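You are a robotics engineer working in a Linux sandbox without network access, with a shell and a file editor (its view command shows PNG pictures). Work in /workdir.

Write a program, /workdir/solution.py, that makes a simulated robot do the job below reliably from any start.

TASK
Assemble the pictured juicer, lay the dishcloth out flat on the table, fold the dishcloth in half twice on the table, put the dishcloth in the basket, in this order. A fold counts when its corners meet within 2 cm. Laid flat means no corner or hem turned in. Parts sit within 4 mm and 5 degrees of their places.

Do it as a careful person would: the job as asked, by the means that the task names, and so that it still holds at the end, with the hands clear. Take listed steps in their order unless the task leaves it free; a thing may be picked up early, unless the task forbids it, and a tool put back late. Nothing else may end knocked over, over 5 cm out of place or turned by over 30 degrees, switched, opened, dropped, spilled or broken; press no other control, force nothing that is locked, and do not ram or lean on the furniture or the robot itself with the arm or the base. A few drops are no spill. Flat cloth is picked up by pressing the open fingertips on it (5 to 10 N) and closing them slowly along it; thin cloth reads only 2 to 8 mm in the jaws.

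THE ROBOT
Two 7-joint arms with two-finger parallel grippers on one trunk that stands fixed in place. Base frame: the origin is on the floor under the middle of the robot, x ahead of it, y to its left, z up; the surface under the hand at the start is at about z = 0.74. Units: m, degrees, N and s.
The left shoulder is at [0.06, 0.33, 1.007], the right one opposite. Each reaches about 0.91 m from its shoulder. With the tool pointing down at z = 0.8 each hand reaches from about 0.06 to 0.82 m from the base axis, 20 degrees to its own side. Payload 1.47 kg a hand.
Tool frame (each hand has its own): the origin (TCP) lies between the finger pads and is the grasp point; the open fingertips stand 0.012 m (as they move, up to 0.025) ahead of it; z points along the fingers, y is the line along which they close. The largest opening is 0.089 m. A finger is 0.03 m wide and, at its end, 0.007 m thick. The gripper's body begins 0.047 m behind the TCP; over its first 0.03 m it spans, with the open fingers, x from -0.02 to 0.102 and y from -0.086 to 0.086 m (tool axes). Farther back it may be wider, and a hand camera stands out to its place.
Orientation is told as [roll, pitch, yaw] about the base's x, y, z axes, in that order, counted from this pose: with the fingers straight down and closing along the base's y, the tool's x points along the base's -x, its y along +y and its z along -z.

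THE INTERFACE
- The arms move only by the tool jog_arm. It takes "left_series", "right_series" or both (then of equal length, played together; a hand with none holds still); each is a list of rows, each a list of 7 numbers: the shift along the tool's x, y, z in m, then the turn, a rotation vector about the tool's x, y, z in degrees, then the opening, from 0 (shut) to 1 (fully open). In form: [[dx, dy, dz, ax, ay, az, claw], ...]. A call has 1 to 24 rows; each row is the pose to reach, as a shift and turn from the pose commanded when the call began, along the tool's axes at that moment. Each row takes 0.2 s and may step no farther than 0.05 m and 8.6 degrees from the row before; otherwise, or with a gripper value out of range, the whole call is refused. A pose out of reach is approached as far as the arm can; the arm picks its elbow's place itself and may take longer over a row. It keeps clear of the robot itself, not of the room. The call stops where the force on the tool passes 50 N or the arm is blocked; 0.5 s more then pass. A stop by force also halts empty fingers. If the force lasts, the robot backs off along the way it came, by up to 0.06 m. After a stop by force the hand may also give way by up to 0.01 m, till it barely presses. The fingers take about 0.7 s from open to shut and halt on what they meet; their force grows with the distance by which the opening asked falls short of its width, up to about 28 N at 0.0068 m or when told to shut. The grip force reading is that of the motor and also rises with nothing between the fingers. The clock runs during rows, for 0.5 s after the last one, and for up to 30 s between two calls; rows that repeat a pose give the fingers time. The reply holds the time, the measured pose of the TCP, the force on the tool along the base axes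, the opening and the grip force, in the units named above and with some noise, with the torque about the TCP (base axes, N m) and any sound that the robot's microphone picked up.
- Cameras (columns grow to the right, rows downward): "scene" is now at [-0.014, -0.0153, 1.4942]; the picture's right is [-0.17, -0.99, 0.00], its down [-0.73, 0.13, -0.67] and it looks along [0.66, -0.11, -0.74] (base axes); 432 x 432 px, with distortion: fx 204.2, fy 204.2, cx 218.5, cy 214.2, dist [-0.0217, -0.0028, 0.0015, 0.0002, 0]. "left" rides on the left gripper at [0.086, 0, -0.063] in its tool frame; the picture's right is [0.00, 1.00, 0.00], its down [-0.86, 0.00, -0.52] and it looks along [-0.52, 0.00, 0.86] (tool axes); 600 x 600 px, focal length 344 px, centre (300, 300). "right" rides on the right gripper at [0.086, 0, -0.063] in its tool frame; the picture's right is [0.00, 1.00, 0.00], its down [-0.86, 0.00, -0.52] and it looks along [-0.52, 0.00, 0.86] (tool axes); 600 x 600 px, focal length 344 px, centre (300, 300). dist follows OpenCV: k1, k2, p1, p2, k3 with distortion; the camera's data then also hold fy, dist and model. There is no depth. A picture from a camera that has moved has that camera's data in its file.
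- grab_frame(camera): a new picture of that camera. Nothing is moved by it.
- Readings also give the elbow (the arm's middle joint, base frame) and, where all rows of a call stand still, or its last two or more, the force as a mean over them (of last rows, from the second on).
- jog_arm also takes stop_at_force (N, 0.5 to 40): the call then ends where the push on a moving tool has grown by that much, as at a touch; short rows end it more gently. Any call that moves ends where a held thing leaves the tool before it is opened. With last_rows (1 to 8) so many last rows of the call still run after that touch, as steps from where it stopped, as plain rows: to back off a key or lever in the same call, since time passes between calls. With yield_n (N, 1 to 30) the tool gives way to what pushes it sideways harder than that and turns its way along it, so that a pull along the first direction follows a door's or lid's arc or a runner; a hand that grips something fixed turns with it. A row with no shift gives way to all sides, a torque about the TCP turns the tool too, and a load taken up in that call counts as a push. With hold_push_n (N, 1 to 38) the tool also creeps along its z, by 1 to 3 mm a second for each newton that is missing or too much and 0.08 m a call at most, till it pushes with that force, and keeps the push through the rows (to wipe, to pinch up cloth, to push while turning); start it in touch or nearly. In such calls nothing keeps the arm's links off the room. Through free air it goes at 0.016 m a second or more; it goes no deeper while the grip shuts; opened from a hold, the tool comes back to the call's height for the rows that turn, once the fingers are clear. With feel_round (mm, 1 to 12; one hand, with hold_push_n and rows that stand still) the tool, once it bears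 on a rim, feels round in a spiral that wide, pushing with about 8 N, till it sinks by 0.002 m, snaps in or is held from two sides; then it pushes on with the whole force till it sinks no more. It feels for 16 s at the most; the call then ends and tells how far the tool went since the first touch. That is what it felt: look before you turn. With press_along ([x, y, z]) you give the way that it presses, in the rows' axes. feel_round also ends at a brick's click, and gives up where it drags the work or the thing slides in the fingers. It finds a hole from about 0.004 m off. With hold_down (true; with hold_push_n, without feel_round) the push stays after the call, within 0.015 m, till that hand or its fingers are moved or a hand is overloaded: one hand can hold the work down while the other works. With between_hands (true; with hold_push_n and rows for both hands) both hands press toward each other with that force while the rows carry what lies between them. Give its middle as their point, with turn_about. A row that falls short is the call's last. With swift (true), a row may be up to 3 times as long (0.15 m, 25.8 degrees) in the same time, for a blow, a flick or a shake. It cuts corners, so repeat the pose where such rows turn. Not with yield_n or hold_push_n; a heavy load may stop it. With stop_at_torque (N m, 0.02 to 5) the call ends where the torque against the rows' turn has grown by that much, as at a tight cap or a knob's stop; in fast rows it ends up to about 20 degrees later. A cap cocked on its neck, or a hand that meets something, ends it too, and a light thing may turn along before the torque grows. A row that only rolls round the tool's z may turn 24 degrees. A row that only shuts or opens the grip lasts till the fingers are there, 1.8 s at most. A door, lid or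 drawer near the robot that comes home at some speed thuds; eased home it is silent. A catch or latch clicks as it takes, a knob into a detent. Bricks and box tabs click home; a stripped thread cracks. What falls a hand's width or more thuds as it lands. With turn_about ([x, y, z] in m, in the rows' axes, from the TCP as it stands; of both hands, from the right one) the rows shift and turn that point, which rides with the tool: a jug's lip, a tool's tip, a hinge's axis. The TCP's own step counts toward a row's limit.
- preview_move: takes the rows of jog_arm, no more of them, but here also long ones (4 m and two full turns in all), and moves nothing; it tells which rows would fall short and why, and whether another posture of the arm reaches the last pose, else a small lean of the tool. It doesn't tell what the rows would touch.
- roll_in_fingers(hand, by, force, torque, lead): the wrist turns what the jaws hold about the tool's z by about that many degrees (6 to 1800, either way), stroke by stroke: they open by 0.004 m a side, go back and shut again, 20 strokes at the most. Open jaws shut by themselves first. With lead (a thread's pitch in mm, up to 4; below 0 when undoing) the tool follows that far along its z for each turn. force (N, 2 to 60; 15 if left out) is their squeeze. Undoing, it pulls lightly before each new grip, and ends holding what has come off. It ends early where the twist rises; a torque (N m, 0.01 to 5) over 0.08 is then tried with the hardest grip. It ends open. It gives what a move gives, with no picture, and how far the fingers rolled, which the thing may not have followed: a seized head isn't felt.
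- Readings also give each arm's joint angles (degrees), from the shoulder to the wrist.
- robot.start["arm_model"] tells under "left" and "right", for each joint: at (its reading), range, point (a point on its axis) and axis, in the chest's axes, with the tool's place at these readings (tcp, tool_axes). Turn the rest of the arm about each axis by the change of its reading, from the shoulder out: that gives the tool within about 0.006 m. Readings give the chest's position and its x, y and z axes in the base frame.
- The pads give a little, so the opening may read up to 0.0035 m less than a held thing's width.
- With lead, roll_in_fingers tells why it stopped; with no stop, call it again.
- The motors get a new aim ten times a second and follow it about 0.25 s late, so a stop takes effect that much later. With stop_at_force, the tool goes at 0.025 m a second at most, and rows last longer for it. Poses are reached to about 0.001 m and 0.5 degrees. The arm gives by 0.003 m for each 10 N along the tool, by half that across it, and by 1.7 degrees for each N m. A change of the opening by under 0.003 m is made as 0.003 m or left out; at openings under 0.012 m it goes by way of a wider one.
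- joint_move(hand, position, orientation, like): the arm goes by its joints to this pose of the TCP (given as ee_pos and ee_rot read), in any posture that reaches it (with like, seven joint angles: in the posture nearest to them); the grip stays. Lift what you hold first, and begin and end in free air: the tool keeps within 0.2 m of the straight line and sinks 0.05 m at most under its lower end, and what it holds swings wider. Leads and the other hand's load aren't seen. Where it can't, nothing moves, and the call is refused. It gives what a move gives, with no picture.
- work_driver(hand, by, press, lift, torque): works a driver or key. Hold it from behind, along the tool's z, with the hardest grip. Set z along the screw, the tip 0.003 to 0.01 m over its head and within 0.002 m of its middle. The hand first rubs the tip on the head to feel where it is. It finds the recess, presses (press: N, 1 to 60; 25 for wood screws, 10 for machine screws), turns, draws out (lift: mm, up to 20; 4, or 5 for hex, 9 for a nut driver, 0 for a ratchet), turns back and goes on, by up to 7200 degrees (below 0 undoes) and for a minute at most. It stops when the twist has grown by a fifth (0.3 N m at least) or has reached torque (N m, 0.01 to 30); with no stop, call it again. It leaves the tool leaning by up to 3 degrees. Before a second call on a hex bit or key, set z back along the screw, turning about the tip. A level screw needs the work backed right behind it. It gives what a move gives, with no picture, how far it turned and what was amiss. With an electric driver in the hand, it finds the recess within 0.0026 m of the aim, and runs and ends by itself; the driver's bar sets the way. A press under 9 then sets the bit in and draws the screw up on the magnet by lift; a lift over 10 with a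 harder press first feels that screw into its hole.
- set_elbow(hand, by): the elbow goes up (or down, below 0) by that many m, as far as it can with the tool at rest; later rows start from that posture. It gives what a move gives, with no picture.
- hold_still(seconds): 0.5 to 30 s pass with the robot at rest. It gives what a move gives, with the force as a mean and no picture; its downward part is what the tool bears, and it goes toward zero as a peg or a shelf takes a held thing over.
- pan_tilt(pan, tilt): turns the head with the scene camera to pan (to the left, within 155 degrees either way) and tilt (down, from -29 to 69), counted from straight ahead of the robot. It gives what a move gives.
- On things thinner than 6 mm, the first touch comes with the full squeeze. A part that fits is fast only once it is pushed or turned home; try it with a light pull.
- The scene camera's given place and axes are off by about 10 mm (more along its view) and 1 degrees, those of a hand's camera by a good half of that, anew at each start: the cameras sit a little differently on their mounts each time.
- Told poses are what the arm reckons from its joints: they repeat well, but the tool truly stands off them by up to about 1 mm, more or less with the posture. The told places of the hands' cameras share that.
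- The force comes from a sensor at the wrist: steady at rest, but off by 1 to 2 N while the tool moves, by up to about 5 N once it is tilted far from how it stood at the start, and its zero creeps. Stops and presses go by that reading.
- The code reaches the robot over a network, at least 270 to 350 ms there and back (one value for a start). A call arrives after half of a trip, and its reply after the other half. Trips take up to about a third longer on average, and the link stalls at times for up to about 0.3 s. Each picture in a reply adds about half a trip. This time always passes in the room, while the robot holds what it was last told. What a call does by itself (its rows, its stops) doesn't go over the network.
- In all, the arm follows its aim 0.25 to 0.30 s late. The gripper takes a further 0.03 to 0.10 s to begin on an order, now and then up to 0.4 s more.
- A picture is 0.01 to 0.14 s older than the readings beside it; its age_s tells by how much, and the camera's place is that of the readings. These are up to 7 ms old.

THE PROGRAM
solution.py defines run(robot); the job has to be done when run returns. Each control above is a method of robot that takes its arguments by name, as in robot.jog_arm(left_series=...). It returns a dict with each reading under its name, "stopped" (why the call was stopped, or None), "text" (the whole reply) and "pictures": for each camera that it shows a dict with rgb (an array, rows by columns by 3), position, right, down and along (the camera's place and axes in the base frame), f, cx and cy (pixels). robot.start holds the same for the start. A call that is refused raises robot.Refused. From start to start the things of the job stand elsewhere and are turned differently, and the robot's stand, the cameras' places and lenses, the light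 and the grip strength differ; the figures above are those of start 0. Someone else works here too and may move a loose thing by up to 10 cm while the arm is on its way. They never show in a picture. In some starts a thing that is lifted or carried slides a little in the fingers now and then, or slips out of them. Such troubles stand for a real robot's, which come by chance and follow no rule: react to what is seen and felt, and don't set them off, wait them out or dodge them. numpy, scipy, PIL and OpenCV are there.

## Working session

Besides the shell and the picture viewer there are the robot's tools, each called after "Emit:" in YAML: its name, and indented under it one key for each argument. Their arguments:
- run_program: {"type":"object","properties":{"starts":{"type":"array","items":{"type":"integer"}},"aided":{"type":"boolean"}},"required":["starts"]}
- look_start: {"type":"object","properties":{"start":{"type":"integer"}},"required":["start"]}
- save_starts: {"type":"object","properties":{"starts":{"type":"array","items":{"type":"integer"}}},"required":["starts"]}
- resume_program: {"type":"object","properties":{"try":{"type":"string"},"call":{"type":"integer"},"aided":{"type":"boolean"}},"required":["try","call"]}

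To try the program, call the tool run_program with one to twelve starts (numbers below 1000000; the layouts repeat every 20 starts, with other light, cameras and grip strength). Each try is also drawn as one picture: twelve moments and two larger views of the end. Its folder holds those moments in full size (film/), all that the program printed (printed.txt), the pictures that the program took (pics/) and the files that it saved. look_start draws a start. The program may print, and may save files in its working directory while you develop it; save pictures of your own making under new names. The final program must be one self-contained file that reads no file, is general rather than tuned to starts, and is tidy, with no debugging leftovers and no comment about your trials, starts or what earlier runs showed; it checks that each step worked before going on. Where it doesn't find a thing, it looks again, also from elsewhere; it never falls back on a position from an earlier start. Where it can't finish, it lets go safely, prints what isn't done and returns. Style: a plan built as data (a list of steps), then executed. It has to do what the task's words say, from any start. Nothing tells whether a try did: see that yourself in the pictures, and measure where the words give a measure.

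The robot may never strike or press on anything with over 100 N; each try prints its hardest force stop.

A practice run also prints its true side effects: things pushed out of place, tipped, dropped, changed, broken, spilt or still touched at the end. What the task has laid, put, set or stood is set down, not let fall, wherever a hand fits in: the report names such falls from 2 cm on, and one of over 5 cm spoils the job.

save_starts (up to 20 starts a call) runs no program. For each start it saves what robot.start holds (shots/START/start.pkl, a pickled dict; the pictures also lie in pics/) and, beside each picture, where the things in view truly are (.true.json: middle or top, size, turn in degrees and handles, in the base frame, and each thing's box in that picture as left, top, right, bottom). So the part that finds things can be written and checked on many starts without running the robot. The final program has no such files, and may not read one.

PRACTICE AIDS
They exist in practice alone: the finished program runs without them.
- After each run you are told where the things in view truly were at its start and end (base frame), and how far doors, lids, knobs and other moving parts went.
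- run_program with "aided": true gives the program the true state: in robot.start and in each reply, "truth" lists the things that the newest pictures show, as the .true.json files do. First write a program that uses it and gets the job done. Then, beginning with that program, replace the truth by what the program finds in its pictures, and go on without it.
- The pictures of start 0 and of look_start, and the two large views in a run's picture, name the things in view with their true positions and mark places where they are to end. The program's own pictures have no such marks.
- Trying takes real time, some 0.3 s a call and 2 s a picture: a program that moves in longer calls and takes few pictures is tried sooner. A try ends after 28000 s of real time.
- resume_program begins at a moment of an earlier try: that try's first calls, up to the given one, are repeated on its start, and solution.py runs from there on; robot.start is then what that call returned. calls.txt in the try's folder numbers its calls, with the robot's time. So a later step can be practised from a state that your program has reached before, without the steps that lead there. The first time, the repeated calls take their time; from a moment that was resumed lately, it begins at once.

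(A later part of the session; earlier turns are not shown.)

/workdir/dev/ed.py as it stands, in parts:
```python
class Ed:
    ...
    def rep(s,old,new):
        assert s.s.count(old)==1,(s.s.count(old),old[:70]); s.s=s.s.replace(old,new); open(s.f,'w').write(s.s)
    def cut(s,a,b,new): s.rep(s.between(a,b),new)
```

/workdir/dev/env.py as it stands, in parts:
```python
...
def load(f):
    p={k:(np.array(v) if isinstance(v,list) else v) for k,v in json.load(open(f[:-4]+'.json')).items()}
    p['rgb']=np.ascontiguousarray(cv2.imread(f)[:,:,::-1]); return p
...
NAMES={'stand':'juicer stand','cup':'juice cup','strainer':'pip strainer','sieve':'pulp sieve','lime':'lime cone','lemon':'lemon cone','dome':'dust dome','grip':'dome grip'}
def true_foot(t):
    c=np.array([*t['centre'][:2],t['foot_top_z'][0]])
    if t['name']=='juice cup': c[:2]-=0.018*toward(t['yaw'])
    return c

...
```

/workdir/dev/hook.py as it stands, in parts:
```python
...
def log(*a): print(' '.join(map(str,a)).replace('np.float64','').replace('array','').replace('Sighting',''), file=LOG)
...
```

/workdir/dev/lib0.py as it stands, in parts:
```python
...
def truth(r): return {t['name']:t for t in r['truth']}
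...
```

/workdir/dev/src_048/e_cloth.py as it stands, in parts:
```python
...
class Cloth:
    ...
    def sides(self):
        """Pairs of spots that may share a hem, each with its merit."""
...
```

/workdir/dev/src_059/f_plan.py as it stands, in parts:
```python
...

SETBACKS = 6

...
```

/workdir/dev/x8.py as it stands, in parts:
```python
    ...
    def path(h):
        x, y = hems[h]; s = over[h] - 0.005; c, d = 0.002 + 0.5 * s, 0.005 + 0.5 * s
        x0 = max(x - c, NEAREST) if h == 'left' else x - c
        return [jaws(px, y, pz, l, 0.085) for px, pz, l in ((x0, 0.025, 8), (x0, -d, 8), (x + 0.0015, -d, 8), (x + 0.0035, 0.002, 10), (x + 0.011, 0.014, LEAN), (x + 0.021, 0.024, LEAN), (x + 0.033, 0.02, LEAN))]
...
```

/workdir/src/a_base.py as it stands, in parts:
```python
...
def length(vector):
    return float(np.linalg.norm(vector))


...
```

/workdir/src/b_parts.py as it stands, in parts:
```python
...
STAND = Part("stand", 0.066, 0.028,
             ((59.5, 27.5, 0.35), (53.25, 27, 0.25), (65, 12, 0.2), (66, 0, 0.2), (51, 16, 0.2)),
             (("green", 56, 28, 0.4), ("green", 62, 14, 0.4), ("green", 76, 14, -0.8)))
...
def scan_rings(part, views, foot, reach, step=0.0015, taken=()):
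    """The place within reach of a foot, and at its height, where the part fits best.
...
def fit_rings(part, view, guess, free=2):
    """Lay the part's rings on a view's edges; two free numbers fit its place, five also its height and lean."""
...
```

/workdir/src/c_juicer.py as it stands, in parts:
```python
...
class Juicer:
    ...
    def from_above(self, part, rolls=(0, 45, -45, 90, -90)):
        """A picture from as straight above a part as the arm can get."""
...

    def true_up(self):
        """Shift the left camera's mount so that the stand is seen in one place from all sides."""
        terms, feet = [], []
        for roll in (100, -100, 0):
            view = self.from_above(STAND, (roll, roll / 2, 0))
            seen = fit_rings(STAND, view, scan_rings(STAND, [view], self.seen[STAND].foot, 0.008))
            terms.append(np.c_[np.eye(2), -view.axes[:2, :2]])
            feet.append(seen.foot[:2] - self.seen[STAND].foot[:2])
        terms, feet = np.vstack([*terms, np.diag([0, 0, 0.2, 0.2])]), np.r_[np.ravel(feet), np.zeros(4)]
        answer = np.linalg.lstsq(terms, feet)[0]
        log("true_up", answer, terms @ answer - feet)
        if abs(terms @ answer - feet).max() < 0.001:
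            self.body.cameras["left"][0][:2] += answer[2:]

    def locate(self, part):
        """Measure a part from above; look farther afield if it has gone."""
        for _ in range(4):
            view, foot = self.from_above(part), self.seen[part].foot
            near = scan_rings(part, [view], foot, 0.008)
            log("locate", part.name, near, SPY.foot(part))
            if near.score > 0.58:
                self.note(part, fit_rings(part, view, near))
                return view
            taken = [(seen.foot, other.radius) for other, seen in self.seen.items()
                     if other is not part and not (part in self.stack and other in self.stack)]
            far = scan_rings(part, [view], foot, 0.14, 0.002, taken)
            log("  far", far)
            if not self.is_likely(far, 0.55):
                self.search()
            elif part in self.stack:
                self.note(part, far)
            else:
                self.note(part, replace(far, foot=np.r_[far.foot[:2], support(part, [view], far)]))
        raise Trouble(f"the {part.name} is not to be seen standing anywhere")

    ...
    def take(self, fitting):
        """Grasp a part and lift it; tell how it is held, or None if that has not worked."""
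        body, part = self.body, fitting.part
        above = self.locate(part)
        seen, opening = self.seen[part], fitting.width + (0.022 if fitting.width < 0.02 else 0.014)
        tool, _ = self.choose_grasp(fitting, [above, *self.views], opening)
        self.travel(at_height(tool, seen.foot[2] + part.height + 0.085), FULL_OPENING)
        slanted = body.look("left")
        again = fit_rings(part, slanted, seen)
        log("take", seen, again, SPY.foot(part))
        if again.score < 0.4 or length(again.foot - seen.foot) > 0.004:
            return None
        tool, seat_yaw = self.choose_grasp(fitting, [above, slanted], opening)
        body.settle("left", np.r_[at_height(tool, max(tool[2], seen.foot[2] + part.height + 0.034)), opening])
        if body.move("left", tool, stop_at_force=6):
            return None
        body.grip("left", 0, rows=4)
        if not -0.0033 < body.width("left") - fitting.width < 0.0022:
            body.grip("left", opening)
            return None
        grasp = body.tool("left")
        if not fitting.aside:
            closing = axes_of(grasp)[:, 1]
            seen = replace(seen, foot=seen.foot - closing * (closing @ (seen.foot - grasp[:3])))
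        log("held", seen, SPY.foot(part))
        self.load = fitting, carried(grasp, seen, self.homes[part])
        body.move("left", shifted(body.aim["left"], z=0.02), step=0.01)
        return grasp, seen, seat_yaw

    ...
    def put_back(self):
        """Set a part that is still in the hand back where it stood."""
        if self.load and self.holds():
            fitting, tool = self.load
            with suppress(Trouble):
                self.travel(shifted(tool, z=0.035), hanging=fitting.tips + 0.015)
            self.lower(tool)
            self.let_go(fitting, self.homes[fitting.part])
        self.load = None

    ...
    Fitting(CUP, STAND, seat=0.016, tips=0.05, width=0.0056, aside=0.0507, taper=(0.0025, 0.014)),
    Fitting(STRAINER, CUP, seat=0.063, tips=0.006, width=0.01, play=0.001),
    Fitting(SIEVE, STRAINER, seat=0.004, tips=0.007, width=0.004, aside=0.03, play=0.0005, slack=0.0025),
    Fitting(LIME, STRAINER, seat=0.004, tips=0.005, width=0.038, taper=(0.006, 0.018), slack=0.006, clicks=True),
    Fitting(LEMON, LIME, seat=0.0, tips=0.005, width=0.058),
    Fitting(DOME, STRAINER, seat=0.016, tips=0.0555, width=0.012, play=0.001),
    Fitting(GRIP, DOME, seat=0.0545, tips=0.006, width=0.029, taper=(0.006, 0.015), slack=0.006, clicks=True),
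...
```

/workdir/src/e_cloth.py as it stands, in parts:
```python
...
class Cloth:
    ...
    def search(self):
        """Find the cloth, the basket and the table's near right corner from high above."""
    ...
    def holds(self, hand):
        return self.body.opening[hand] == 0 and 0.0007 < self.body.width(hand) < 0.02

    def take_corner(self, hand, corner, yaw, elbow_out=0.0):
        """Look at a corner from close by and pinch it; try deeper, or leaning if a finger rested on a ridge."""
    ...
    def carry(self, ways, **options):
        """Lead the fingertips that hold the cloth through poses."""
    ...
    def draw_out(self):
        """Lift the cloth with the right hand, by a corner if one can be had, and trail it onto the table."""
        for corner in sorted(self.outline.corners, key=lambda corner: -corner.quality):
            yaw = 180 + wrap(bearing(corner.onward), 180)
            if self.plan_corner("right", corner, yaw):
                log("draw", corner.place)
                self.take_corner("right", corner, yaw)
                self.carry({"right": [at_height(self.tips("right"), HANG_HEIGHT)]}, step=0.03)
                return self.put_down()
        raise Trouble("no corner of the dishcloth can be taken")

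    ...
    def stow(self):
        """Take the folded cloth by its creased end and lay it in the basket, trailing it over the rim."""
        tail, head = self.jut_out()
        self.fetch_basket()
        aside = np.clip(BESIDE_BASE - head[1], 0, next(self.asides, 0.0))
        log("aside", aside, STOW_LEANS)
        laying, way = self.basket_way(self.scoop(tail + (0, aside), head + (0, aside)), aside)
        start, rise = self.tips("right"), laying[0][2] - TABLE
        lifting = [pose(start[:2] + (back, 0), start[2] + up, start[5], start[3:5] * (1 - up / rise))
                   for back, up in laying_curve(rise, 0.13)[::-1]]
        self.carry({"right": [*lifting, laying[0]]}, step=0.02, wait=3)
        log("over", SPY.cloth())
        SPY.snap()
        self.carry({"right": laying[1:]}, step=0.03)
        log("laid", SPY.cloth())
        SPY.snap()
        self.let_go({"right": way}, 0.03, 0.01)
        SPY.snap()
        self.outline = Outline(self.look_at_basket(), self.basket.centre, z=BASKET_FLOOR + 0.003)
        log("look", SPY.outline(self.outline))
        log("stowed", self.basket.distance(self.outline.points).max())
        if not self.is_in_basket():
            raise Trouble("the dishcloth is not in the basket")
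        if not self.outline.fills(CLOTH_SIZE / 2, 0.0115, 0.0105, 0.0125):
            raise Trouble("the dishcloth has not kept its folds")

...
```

View /workdir/v/m.png

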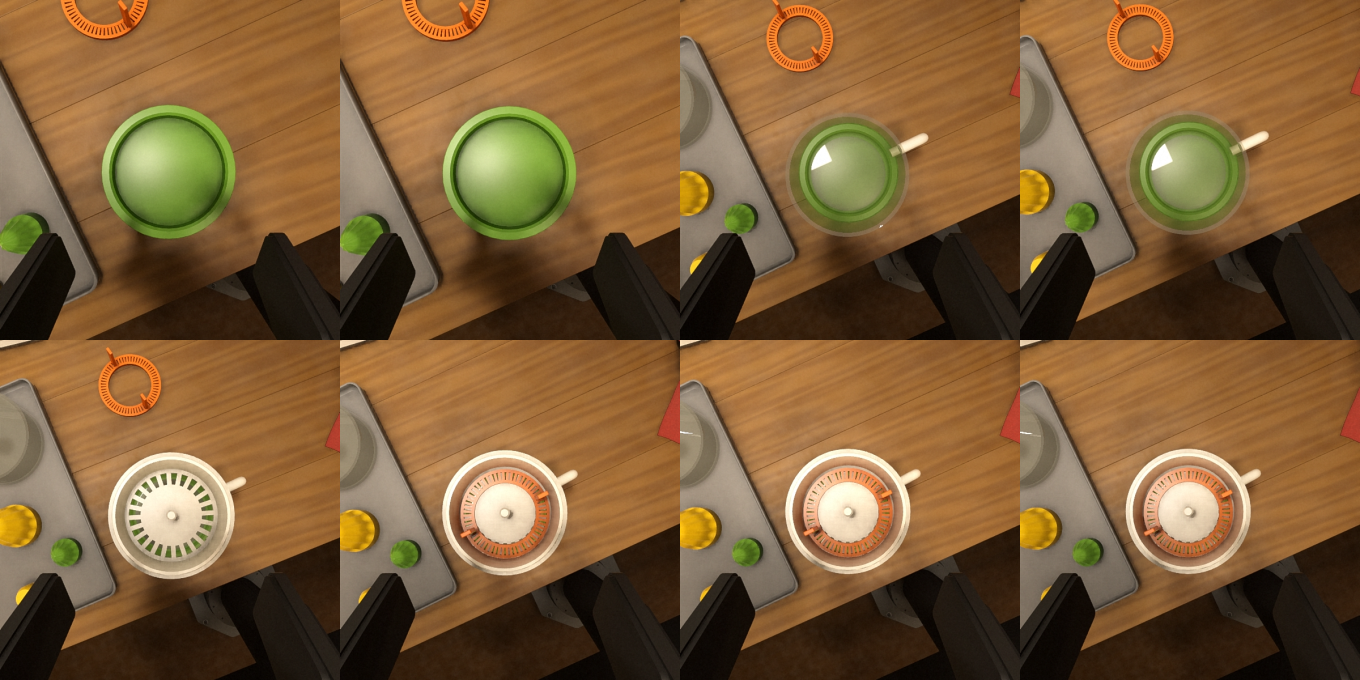

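```bash
cd /workdir; awk '/forced redo/{p=1} p' runs/062_start160/log.txt | grep -A14 -m1 "^draw" | sed -E "s/, 'press_along.*\]\}/}/" | cut -c1-210; awk '/forced redo/{p=1} p' runs/062_start160/log.txt | grep -E "^(pinched|TROUBLE|draw)" | head -14 | cut -c1-40; grep -B12 -A3 "held up at the table" runs/062_start172/log.txt | head -17| cut -c1-220
```

```text
draw [ 0.7222 -0.2787]
  #377 869.0 jog_a 12  r [0.7479, -0.3049, 0.8435] [1.8, -0.1, -117.2] F[0.0, 0.5, -0.1] w0.0424   
  #378 pic right
below right [ 0.7222 -0.2787] (([ 0.7224, -0.2816]), (0.68)) ('CLOTH', [[0.72, -0.285, 0.747], [0.724, -0.28, 0.749], [0.72, -0.283, 0.754], [0.718, -0.287, 0.746]], 0.27, 0.763)
TROUBLE the right hand has not got hold of the dishcloth
STEP let go and look again
  #379 871.1 jog_a 3  l [0.3, 0.5497, 1.12] [-0.1, 0.0, 179.8] F[-0.16, -0.07, 0.72] w0.0421   
  #380 872.2 joint 0  l [0.3, 0.5497, 1.12] [-0.1, 0.0, 179.8] F[-0.2, -0.1, 0.7] w0.0421   
  #381 873.7 jog_a 3  r [0.7481, -0.3047, 0.844] [1.9, -0.1, -117.2] F[0.03, 0.44, 0.12] w0.0424   
  #382 876.5 jog_a 9  r [0.6682, -0.3073, 1.1208] [2.0, 0.0, -117.2] F[0.2, -0.2, 1.0] w0.0424   
  #383 879.0 joint 0  r [0.2997, -0.5501, 1.12] [0.0, 0.1, -179.9] F[0.0, 0.0, 0.4] w0.0424   
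released ('CLOTH', [[0.72, -0.285, 0.747], [0.724, -0.28, 0.749], [0.72, -0.283, 0.754], [0.718, -0.287, 0.746]], 0.27, 0.763)
STEP lay the dishcloth out flat
  #384 881.1 joint 0  r [0.6994, -0.4791, 1.0988] [-0.1, 15.9, 179.9] F[-0.2, -0.4, 0.4] w0.0424   
  #385 883.0 jog_a 3  r [0.6992, -0.4803, 1.1002] [-0.1, 16.1, 179.9] F[0.06, -0.38, 0.35] w0.0888   
TROUBLE forced redo
draw [ 0.7222 -0.2787]
TROUBLE the right hand has not got hold 
draw [ 0.7219 -0.2793]
TROUBLE the right hand has not got hold 
draw [ 0.7682 -0.5221]
pinched [('right', 0.0043)] ('CLOTH', [[
pinched [('right', 0.0024)] ('CLOTH', [[
pinched [('left', 0.0041)] ('CLOTH', [[0
pinched [('right', 0.0024)] ('CLOTH', [[
pinched [('left', 0.0035)] ('CLOTH', [[0
pinched [('right', 0.0027)] ('CLOTH', [[
draw [ 0.4801 -0.2821]
pinched [('right', 0.0027)] ('CLOTH', [[
  #352 799.9 jog_a 2  r [0.6381, -0.3801, 0.851] [-0.1, 0.2, 80.1] F[0.2, 0.1, 0.3] w0.0338   
  #353 802.6 jog_a 8  r [0.6382, -0.38, 1.0898] [-0.1, 0.2, 80.0] F[1.1, 0.4, 1.1] w0.0338   
  #354 806.0 joint 0  r [0.7204, -0.4779, 1.0888] [0.1, 41.1, -179.7] F[0.5, 0.3, 0.7] w0.0338   
  #355 807.9 jog_a 3  r [0.7204, -0.478, 1.089] [0.0, 41.1, -179.8] F[0.49, 0.31, 0.65] w0.0889   
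  #356 pic right
  #357 810.2 joint 0  r [0.6902, -0.3175, 1.0791] [-0.3, 45.9, 179.7] F[0.5, -0.3, 0.1] w0.0889   
  #358 pic right
basket 0.8870363235473633 Basket(centre=([ 0.744, -0.399]), yaw=-99)
aside 0.022 (4, 22)
  #359 816.2 jog_a 19  r [0.1968, -0.5251, 0.8099] [-45.2, -0.2, 91.6] F[0.7, -0.1, 0.2] w0.0855   
  #360 817.5 jog_a 15  r [0.1964, -0.5253, 0.7979] [-45.0, -0.1, 91.6] F[0.6, 0.1, 0.4] w0.0855  right hand OOR: row 2 (row 2: the arm would meet the robot's body; short by 0.012 m and 0.0 degrees) 
  #361 820.9 jog_a 11  r [0.1967, -0.5259, 0.8091] [-45.1, 0.1, 91.4] F[0.8, 0.1, 0.3] w0.0855   
TROUBLE the right hand is held up at the table's edge
STEP let go and look again
  #362 822.5 jog_a 3  l [0.3004, 0.5497, 1.1205] [0.0, 0.1, 179.9] F[-0.63, 0.28, 0.04] w0.0422   
  #363 823.6 joint 0  l [0.3004, 0.5497, 1.1205] [0.0, 0.1, 179.9] F[-0.6, 0.4, -0.2] w0.0422   
```

```bash
cd /workdir; cat > dev/j9.py <<'EOF'
"""j9.py RUNS: final offsets of each part from the stand's axis (mm), and from the part below"""
import sys
runs=sys.argv[1:]
exec(open('/workdir/dev/env.py').read())
np.set_printoptions(precision=1,suppress=True,linewidth=200)
A=[]
for r in runs:
  for d in sorted(glob.glob(f'/workdir/runs/{int(r):03d}_start*')):
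    if not os.path.exists(d+'/truth.pkl'): continue
    T={}
    for n,tr,*_ in pickle.load(open(d+'/truth.pkl','rb')):
        for t in tr:
            if t['name']=='lime cone' or True: T[t['name']]=t
    try: F={k:true_foot(T[n]) for k,n in NAMES.items()}
    except KeyError: continue
    if abs(F['grip'][2]-.8895)>.004: continue
    off={k:(F[k]-F['stand'])[:2]*1000 for k in list(NAMES)[1:]}; A.append([length(v) for v in off.values()])
    if max(A[-1])>2.9: print(d.split('/')[-1],*[f"{k[:3]}{v.round(1)}" for k,v in off.items()],T['juice cup']['yaw'])
A=np.array(A); print(len(A),list(NAMES)[1:]); print('mean',A.mean(0),'max',A.max(0))
EOF
python3 dev/j9.py 55 56 59 60 62; awk '/===== cup/{p=1} /STEP find the dish/{p=0} p' runs/062_start160/log.txt | grep -E "^(=====|touch|pushed|felt|press|RETRY|sits)" | sed -E 's/, tilt=\([^)]*\)//g; s/(score=0?\.?[0-9]\.?[0-9]{2})[0-9]*/\1/g' | cut -c1-170
```

```text
055_start81 cup[-0.6 -0. ] str[-2.  0.] sie[-1.  0.] lim[-2.  0.] lem[-1.  0.] dom[-3.  0.] gri[-3.  0.] -88.0
055_start82 cup[ 0. -1.] str[ 0. -2.] sie[ 1. -2.] lim[ 0. -2.] lem[ 0. -4.] dom[ 0. -3.] gri[ 0. -3.] -90.0
055_start96 cup[ 0.1 -2. ] str[ 1. -2.] sie[ 1. -3.] lim[ 1. -2.] lem[ 1. -4.] dom[ 1. -4.] gri[ 1. -4.] -87.0
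055_start99 cup[ 1.7 -0. ] str[3. 0.] sie[3. 1.] lim[3. 0.] lem[3. 0.] dom[3. 1.] gri[3. 1.] -89.0
056_start100 cup[ 1.4 -0. ] str[2. 0.] sie[2. 2.] lim[2. 0.] lem[3. 0.] dom[2. 1.] gri[2. 1.] -88.0
056_start102 cup[0.4 1. ] str[1. 2.] sie[1. 3.] lim[1. 2.] lem[1. 3.] dom[1. 3.] gri[1. 3.] -88.0
056_start107 cup[ 0. -2.] str[ 1. -3.] sie[ 1. -4.] lim[ 1. -3.] lem[ 1. -3.] dom[ 2. -3.] gri[ 2. -3.] -90.0
056_start109 cup[-0.  -0.6] str[ 1. -2.] sie[ 2. -3.] lim[ 1. -2.] lem[ 2. -2.] dom[ 2. -2.] gri[ 2. -2.] 67.0
056_start114 cup[ 2.1 -1. ] str[3. 0.] sie[3. 0.] lim[3. 0.] lem[3. 0.] dom[ 4. -1.] gri[ 4. -1.] -87.0
059_start121 cup[ 1.2 -0.2] str[2. 1.] sie[2. 1.] lim[2. 1.] lem[3. 1.] dom[3. 1.] gri[3. 1.] -81.0
059_start124 cup[ 1.4 -0. ] str[2. 1.] sie[2. 2.] lim[2. 1.] lem[3. 1.] dom[3. 1.] gri[3. 1.] -88.0
059_start126 cup[ 0.4 -1. ] str[ 1. -2.] sie[ 1. -3.] lim[ 1. -2.] lem[ 1. -2.] dom[ 1. -3.] gri[ 1. -3.] -88.0
059_start130 cup[ 1.9 -0.3] str[3. 0.] sie[4. 1.] lim[3. 0.] lem[4. 1.] dom[4. 1.] gri[4. 1.] -80.0
059_start136 cup[ 1.  -0.4] str[2. 0.] sie[3. 0.] lim[2. 0.] lem[2. 0.] dom[3. 0.] gri[3. 0.] -67.0
059_start137 cup[ 1.4 -0. ] str[2. 1.] sie[3. 1.] lim[2. 1.] lem[3. 1.] dom[3. 1.] gri[3. 1.] -88.0
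059_start138 cup[ 1.4 -1. ] str[ 2. -1.] sie[ 3. -1.] lim[ 2. -1.] lem[ 3. -2.] dom[ 3. -2.] gri[ 3. -2.] -88.0
060_start140 cup[ 1. -1.] str[ 0. -2.] sie[ 1. -4.] lim[ 0. -2.] lem[ 0. -2.] dom[ 0. -2.] gri[ 0. -2.] -90.0
060_start146 cup[ 0.7 -0. ] str[1. 2.] sie[1. 3.] lim[1. 2.] lem[1. 2.] dom[0. 2.] gri[0. 2.] -86.0
060_start150 cup[ 0.7 -0.8] str[ 2. -1.] sie[ 3. -1.] lim[ 2. -1.] lem[ 2. -1.] dom[2. 0.] gri[2. 0.] -73.0
060_start152 cup[ 0.3 -2. ] str[ 0. -3.] sie[ 1. -4.] lim[ 0. -3.] lem[ 0. -3.] dom[ 0. -4.] gri[ 0. -4.] -91.0
060_start157 cup[ 0.7 -2. ] str[ 1. -2.] sie[ 1. -3.] lim[ 1. -2.] lem[ 1. -4.] dom[ 2. -3.] gri[ 2. -3.] -89.0
062_start166 cup[1.7 1. ] str[2. 1.] sie[4. 1.] lim[2. 1.] lem[3. 1.] dom[2. 1.] gri[2. 1.] -89.0
062_start167 cup[ 0.7 -1. ] str[ 2. -1.] sie[ 3. -1.] lim[ 2. -1.] lem[ 3. -2.] dom[3. 0.] gri[3. 0.] -89.0
062_start172 cup[-1.3  2. ] str[-1.  2.] sie[-1.  4.] lim[-1.  2.] lem[-1.  3.] dom[0. 2.] gri[0. 2.] -86.0
062_start176 cup[ 0. -1.] str[ 1. -2.] sie[ 2. -2.] lim[ 1. -2.] lem[ 1. -2.] dom[ 1. -2.] gri[ 1. -3.] -90.0
062_start179 cup[ 0.7 -1. ] str[ 1. -2.] sie[ 0. -2.] lim[ 1. -2.] lem[ 1. -3.] dom[ 2. -3.] gri[ 2. -3.] -89.0
54 ['cup', 'strainer', 'sieve', 'lime', 'lemon', 'dome', 'grip']
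mean [1.2 1.9 2.3 1.9 2.3 2.4 2.4] max [2.3 3.2 4.1 3.2 4.1 4.1 4.1]
===== cup
RETRY (([0.4353, 0.3229, 0.744 ]), 0, 10.0)
touch -0.1 (([ 0.3827, -0.0412,  0.756 ]), 0, 47.0) (([ 0.383, -0.042,  0.74 ]), 0, -106.0)
sits (foot=([ 0.3821, -0.0411,  0.756 ]), score=0.995) (([ 0.3827, -0.0412,  0.756 ]), 0, 47.0)
===== strainer
touch 0.0 (([ 0.383, -0.042,  0.819]), 0, -42.0) (([ 0.3827, -0.0412,  0.756 ]), 0, 47.0)
sits (foot=([ 0.3819, -0.0419,  0.819 ]), score=0.677) (([ 0.383, -0.042,  0.819]), 0, -42.0)
===== sieve
touch 0.5 (([ 0.381, -0.043,  0.824]), 0, 48.0) (([ 0.383, -0.042,  0.819]), 0, -42.0)
sits (foot=([ 0.3803, -0.0428,  0.823 ]), score=0.626) (([ 0.381, -0.043,  0.823]), 0, 47.0)
===== lime cone
touch 1.5 (([ 0.382, -0.042,  0.824]), 0, -42.0) (([ 0.382, -0.042,  0.819]), 0, -43.0)
press -2.0 True (([ 0.383, -0.044,  0.823]), 2, -42.0)
sits (foot=([ 0.3811, -0.0416,  0.823 ]), score=0.837) (([ 0.382, -0.042,  0.823]), 0, -42.0)
===== lemon cone
touch 0.2 (([ 0.381, -0.041,  0.823]), 0, 107.0) (([ 0.382, -0.042,  0.823]), 0, -42.0)
sits (foot=([ 0.3799, -0.0409,  0.823 ]), score=0.827) (([ 0.381, -0.041,  0.823]), 0, 107.0)
===== dome
touch -0.1 (([ 0.382, -0.042,  0.835]), 0, -27.0) (([ 0.382, -0.042,  0.819]), 0, -43.0)
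sits (foot=([ 0.3805, -0.0416,  0.835 ]), score=0.776) (([ 0.382, -0.042,  0.835]), 0, -28.0)
===== grip
touch 1.9 (([ 0.381, -0.041,  0.891]), 0, -13.0) (([ 0.381, -0.041,  0.835]), 0, -28.0)
press -0.7 True (([ 0.382, -0.042,  0.89 ]), 0, -12.0)
sits (foot=([ 0.3812, -0.0423,  0.8895]), score=0.892) (([ 0.382, -0.042,  0.89 ]), 0, -12.0)
```

```bash
cd /workdir; cat > dev/j10.py <<'EOF'
"""j10.py RUNS: residual of each placement against its aim, as the camera saw it and truly"""
import sys,re,glob,numpy as np
np.set_printoptions(precision=2,suppress=True,linewidth=200)
P=['cup','strainer','sieve','lime cone','lemon cone','dome','grip']; BASE=dict(zip(P,['stand','cup','strainer','strainer','lime cone','strainer','dome'])); PLAY=dict(zip(P,[0,1,.5,0,0,1,0]))
V=lambda l:[np.array(eval('['+x+']'))[:2]*1000 for x in re.findall(r'\[([^\]]*)\]',l)]
R=[];E=[];TR=[]
for r in sys.argv[1:]:
  for f in sorted(glob.glob(f'/workdir/runs/{int(r):03d}_start*/log.txt')):
    L=open(f).read().split('\n'); seen={}; true={}; res={}; err={}; part=None; track={}
    for i,l in enumerate(L):
        if l.startswith('====='): part=l[6:]
        if l.startswith('locate stand'): seen['stand'],true['stand']=V(l)[0],V(l)[-1]; err['stand']=seen['stand']-true['stand']
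        if l.startswith('touch'):
            a,b=(np.array(eval(re.search(r' l (\[.*?\])',L[j])[1]))[:2]*1000 for j in (i-2,i-1)); track[part]=b-a
        if l.startswith('sits'):
            b=seen[BASE[part]]; off=seen['stand']-b; n=np.linalg.norm(off); aim=b+off/(n+1e-9)*min(n,PLAY[part])
            seen[part]=V(l)[0]; res[part]=seen[part]-aim; err[part]=seen[part]-V(l)[-1]
    if len(res)==7: R.append([res[p] for p in P]); E.append([err[p]-err['stand'] for p in P]); TR.append([track[p] for p in P])
R=np.array(R);E=np.array(E);TR=np.array(TR);print(len(R))
for k,p in enumerate(P): print(p.ljust(11),'res mean',R[:,k].mean(0),'sd',R[:,k].std(0),'| camera err vs stand',E[:,k].mean(0),E[:,k].std(0),'| descent drift',np.median(TR[:,k],0),TR[:,k].std(0))
X=(R-R.mean(0)).transpose(1,0,2).reshape(7,-1); print(np.corrcoef(X))
EOF
python3 dev/j10.py 55 56 59 60 62
```

```text
55
cup         res mean [-0.37  0.43] sd [1.07 0.93] | camera err vs stand [-0.17  0.05] [0.72 0.62] | descent drift [0.5 0.3] [0.36 0.38]
strainer    res mean [ 0.08 -0.44] sd [0.72 0.97] | camera err vs stand [-0.09  0.04] [0.75 0.68] | descent drift [ 0.3 -0.1] [0.4  0.38]
sieve       res mean [-0.02  0.62] sd [1.19 1.42] | camera err vs stand [-0.07  0.02] [0.75 0.77] | descent drift [ 0.3 -0.2] [0.44 0.39]
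lime cone   res mean [ 0.61 -0.07] sd [0.86 0.95] | camera err vs stand [-0.09 -0.05] [0.81 0.67] | descent drift [ 0.2 -0.2] [0.4  0.39]
lemon cone  res mean [ 0.13 -0.01] sd [0.93 0.8 ] | camera err vs stand [-0.07  0.03] [0.83 0.71] | descent drift [ 0.3 -0.2] [0.49 0.31]
dome        res mean [ 0.56 -0.22] sd [1.44 1.3 ] | camera err vs stand [-0.1   0.01] [0.81 0.73] | descent drift [ 0.3 -0.4] [0.46 0.41]
grip        res mean [ 0.67 -0.69] sd [1.28 1.03] | camera err vs stand [0.03 0.03] [0.85 0.7 ] | descent drift [ 0.2 -0.2] [0.38 0.34]
[[ 1.    0.61  0.37  0.06  0.42  0.55 -0.14]
 [ 0.61  1.    0.32 -0.14  0.22  0.65 -0.17]
 [ 0.37  0.32  1.    0.37  0.15  0.44 -0.05]
 [ 0.06 -0.14  0.37  1.    0.11  0.34  0.04]
 [ 0.42  0.22  0.15  0.11  1.    0.53 -0.08]
 [ 0.55  0.65  0.44  0.34  0.53  1.   -0.12]
 [-0.14 -0.17 -0.05  0.04 -0.08 -0.12  1.  ]]
```

```bash
cd /workdir; cat >> dev/j10.py <<'EOF'
# placement against the base, as seen, against the aim's shift and the earlier residuals
rows={p:[] for p in P}
for r in sys.argv[1:]:
  for f in sorted(glob.glob(f'/workdir/runs/{int(r):03d}_start*/log.txt')):
    L=open(f).read().split('\n'); seen={}; part=None; res={}
    for i,l in enumerate(L):
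        if l.startswith('====='): part=l[6:]
        if l.startswith('locate stand'): seen['stand']=V(l)[0]
        if l.startswith('sits'):
            b=seen[BASE[part]]; off=seen['stand']-b; n=np.linalg.norm(off); sh=off/(n+1e-9)*min(n,PLAY[part])
            seen[part]=V(l)[0]; res[part]=seen[part]-b-sh
            if part!='cup': rows[part].append((seen[part]-b,res['cup'],res.get('strainer',0*b) if part!='strainer' else 0*b,sh))
for p in P[1:]:
    a=np.array(rows[p]); y=a[:,0].ravel(); X=np.c_[a[:,1].ravel(),a[:,2].ravel(),np.tile(np.eye(2),(len(a),1))]
    c=np.linalg.lstsq(X,y)[0]; print(p.ljust(11),'on cup res, strainer res, const',c,'sd',y.std().round(2),'left',(y-X@c).std().round(2),'|off base| pct',np.percentile(np.linalg.norm(a[:,0],axis=1),[25,50,75,95]))
EOF
python3 dev/j10.py 55 56 59 60 62 | tail -6
```

```text
strainer    on cup res, strainer res, const [ 0.02  0.    0.23 -0.66] sd 0.81 left 0.69 |off base| pct [0.8  1.05 1.31 1.83]
sieve       on cup res, strainer res, const [0.23 0.04 0.16 0.8 ] sd 1.33 left 1.24 |off base| pct [0.82 1.36 2.23 3.84]
lime cone   on cup res, strainer res, const [ 0.16 -0.27  0.71 -0.22] sd 0.97 left 0.89 |off base| pct [0.85 1.17 1.56 2.83]
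lemon cone  on cup res, strainer res, const [ 0.39 -0.05  0.28 -0.2 ] sd 0.86 left 0.78 |off base| pct [0.58 1.03 1.37 2.08]
dome        on cup res, strainer res, const [ 0.18  0.21  0.68 -0.01] sd 1.06 left 0.96 |off base| pct [0.71 1.12 1.81 2.55]
grip        on cup res, strainer res, const [ 0.04 -0.29  0.73 -0.88] sd 1.39 left 1.17 |off base| pct [0.95 1.49 2.5  3.41]
```

```bash
cd /workdir; cat > /tmp/e3.py <<'EOF'
exec(open('/workdir/dev/ed.py').read())
e=Ed('src/c_juicer.py')
e.cut('    def true_up(self):','    def locate(self','''    def true_up(self):
        """Shift the left camera's mount so that the stand is seen on the table, in one place from all sides."""
        terms, feet = [], []
        for roll in (100, -100, 0):
            view = self.from_above(STAND, (roll, roll / 2, 0))
            seen = fit_rings(STAND, view, scan_rings(STAND, [view], self.seen[STAND].foot, 0.008), 3)
            terms.append(np.c_[np.eye(3, 2), -view.axes])
            feet.append(seen.foot - self.seen[STAND].foot)
        terms, feet = np.vstack([*terms, 0.2 * np.eye(3, 5, 2)]), np.r_[np.ravel(feet), np.zeros(3)]
        answer = np.linalg.lstsq(terms, feet)[0]
        log("true_up", answer, terms @ answer - feet)
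        if abs(terms @ answer - feet).max() < 0.0015:
            self.body.cameras["left"][0][:3] += answer[2:]

''')
e.rep('length(again.foot - seen.foot) > 0.004:','length(again.foot - seen.foot) > 0.007:')
e.rep('width=0.01, play=0.001)','width=0.01, play=0.0018)')
e.rep('play=0.0005, slack','play=0.0012, slack')
e.rep('tips=0.005, width=0.058)','tips=0.005, width=0.058, play=0.001)')
e.rep('width=0.012, play=0.001)','width=0.012, play=0.002)')
e=Ed('src/e_cloth.py')
e.rep('''                self.take_corner("right", corner, yaw)
                self.carry(''','''                with suppress(Trouble):
                    self.take_corner("right", corner, yaw)
            if self.holds("right"):
                self.carry(''')
e.rep('0.0115, 0.0105, 0.0125)','0.0125, 0.0125, 0.0145)')
e=Ed('src/f_plan.py')
e.rep('SETBACKS = 6','SETBACKS = 8')
EOF
python3 /tmp/e3.py; dev/build.sh dev/x2.py
```

```text
(no output)
```

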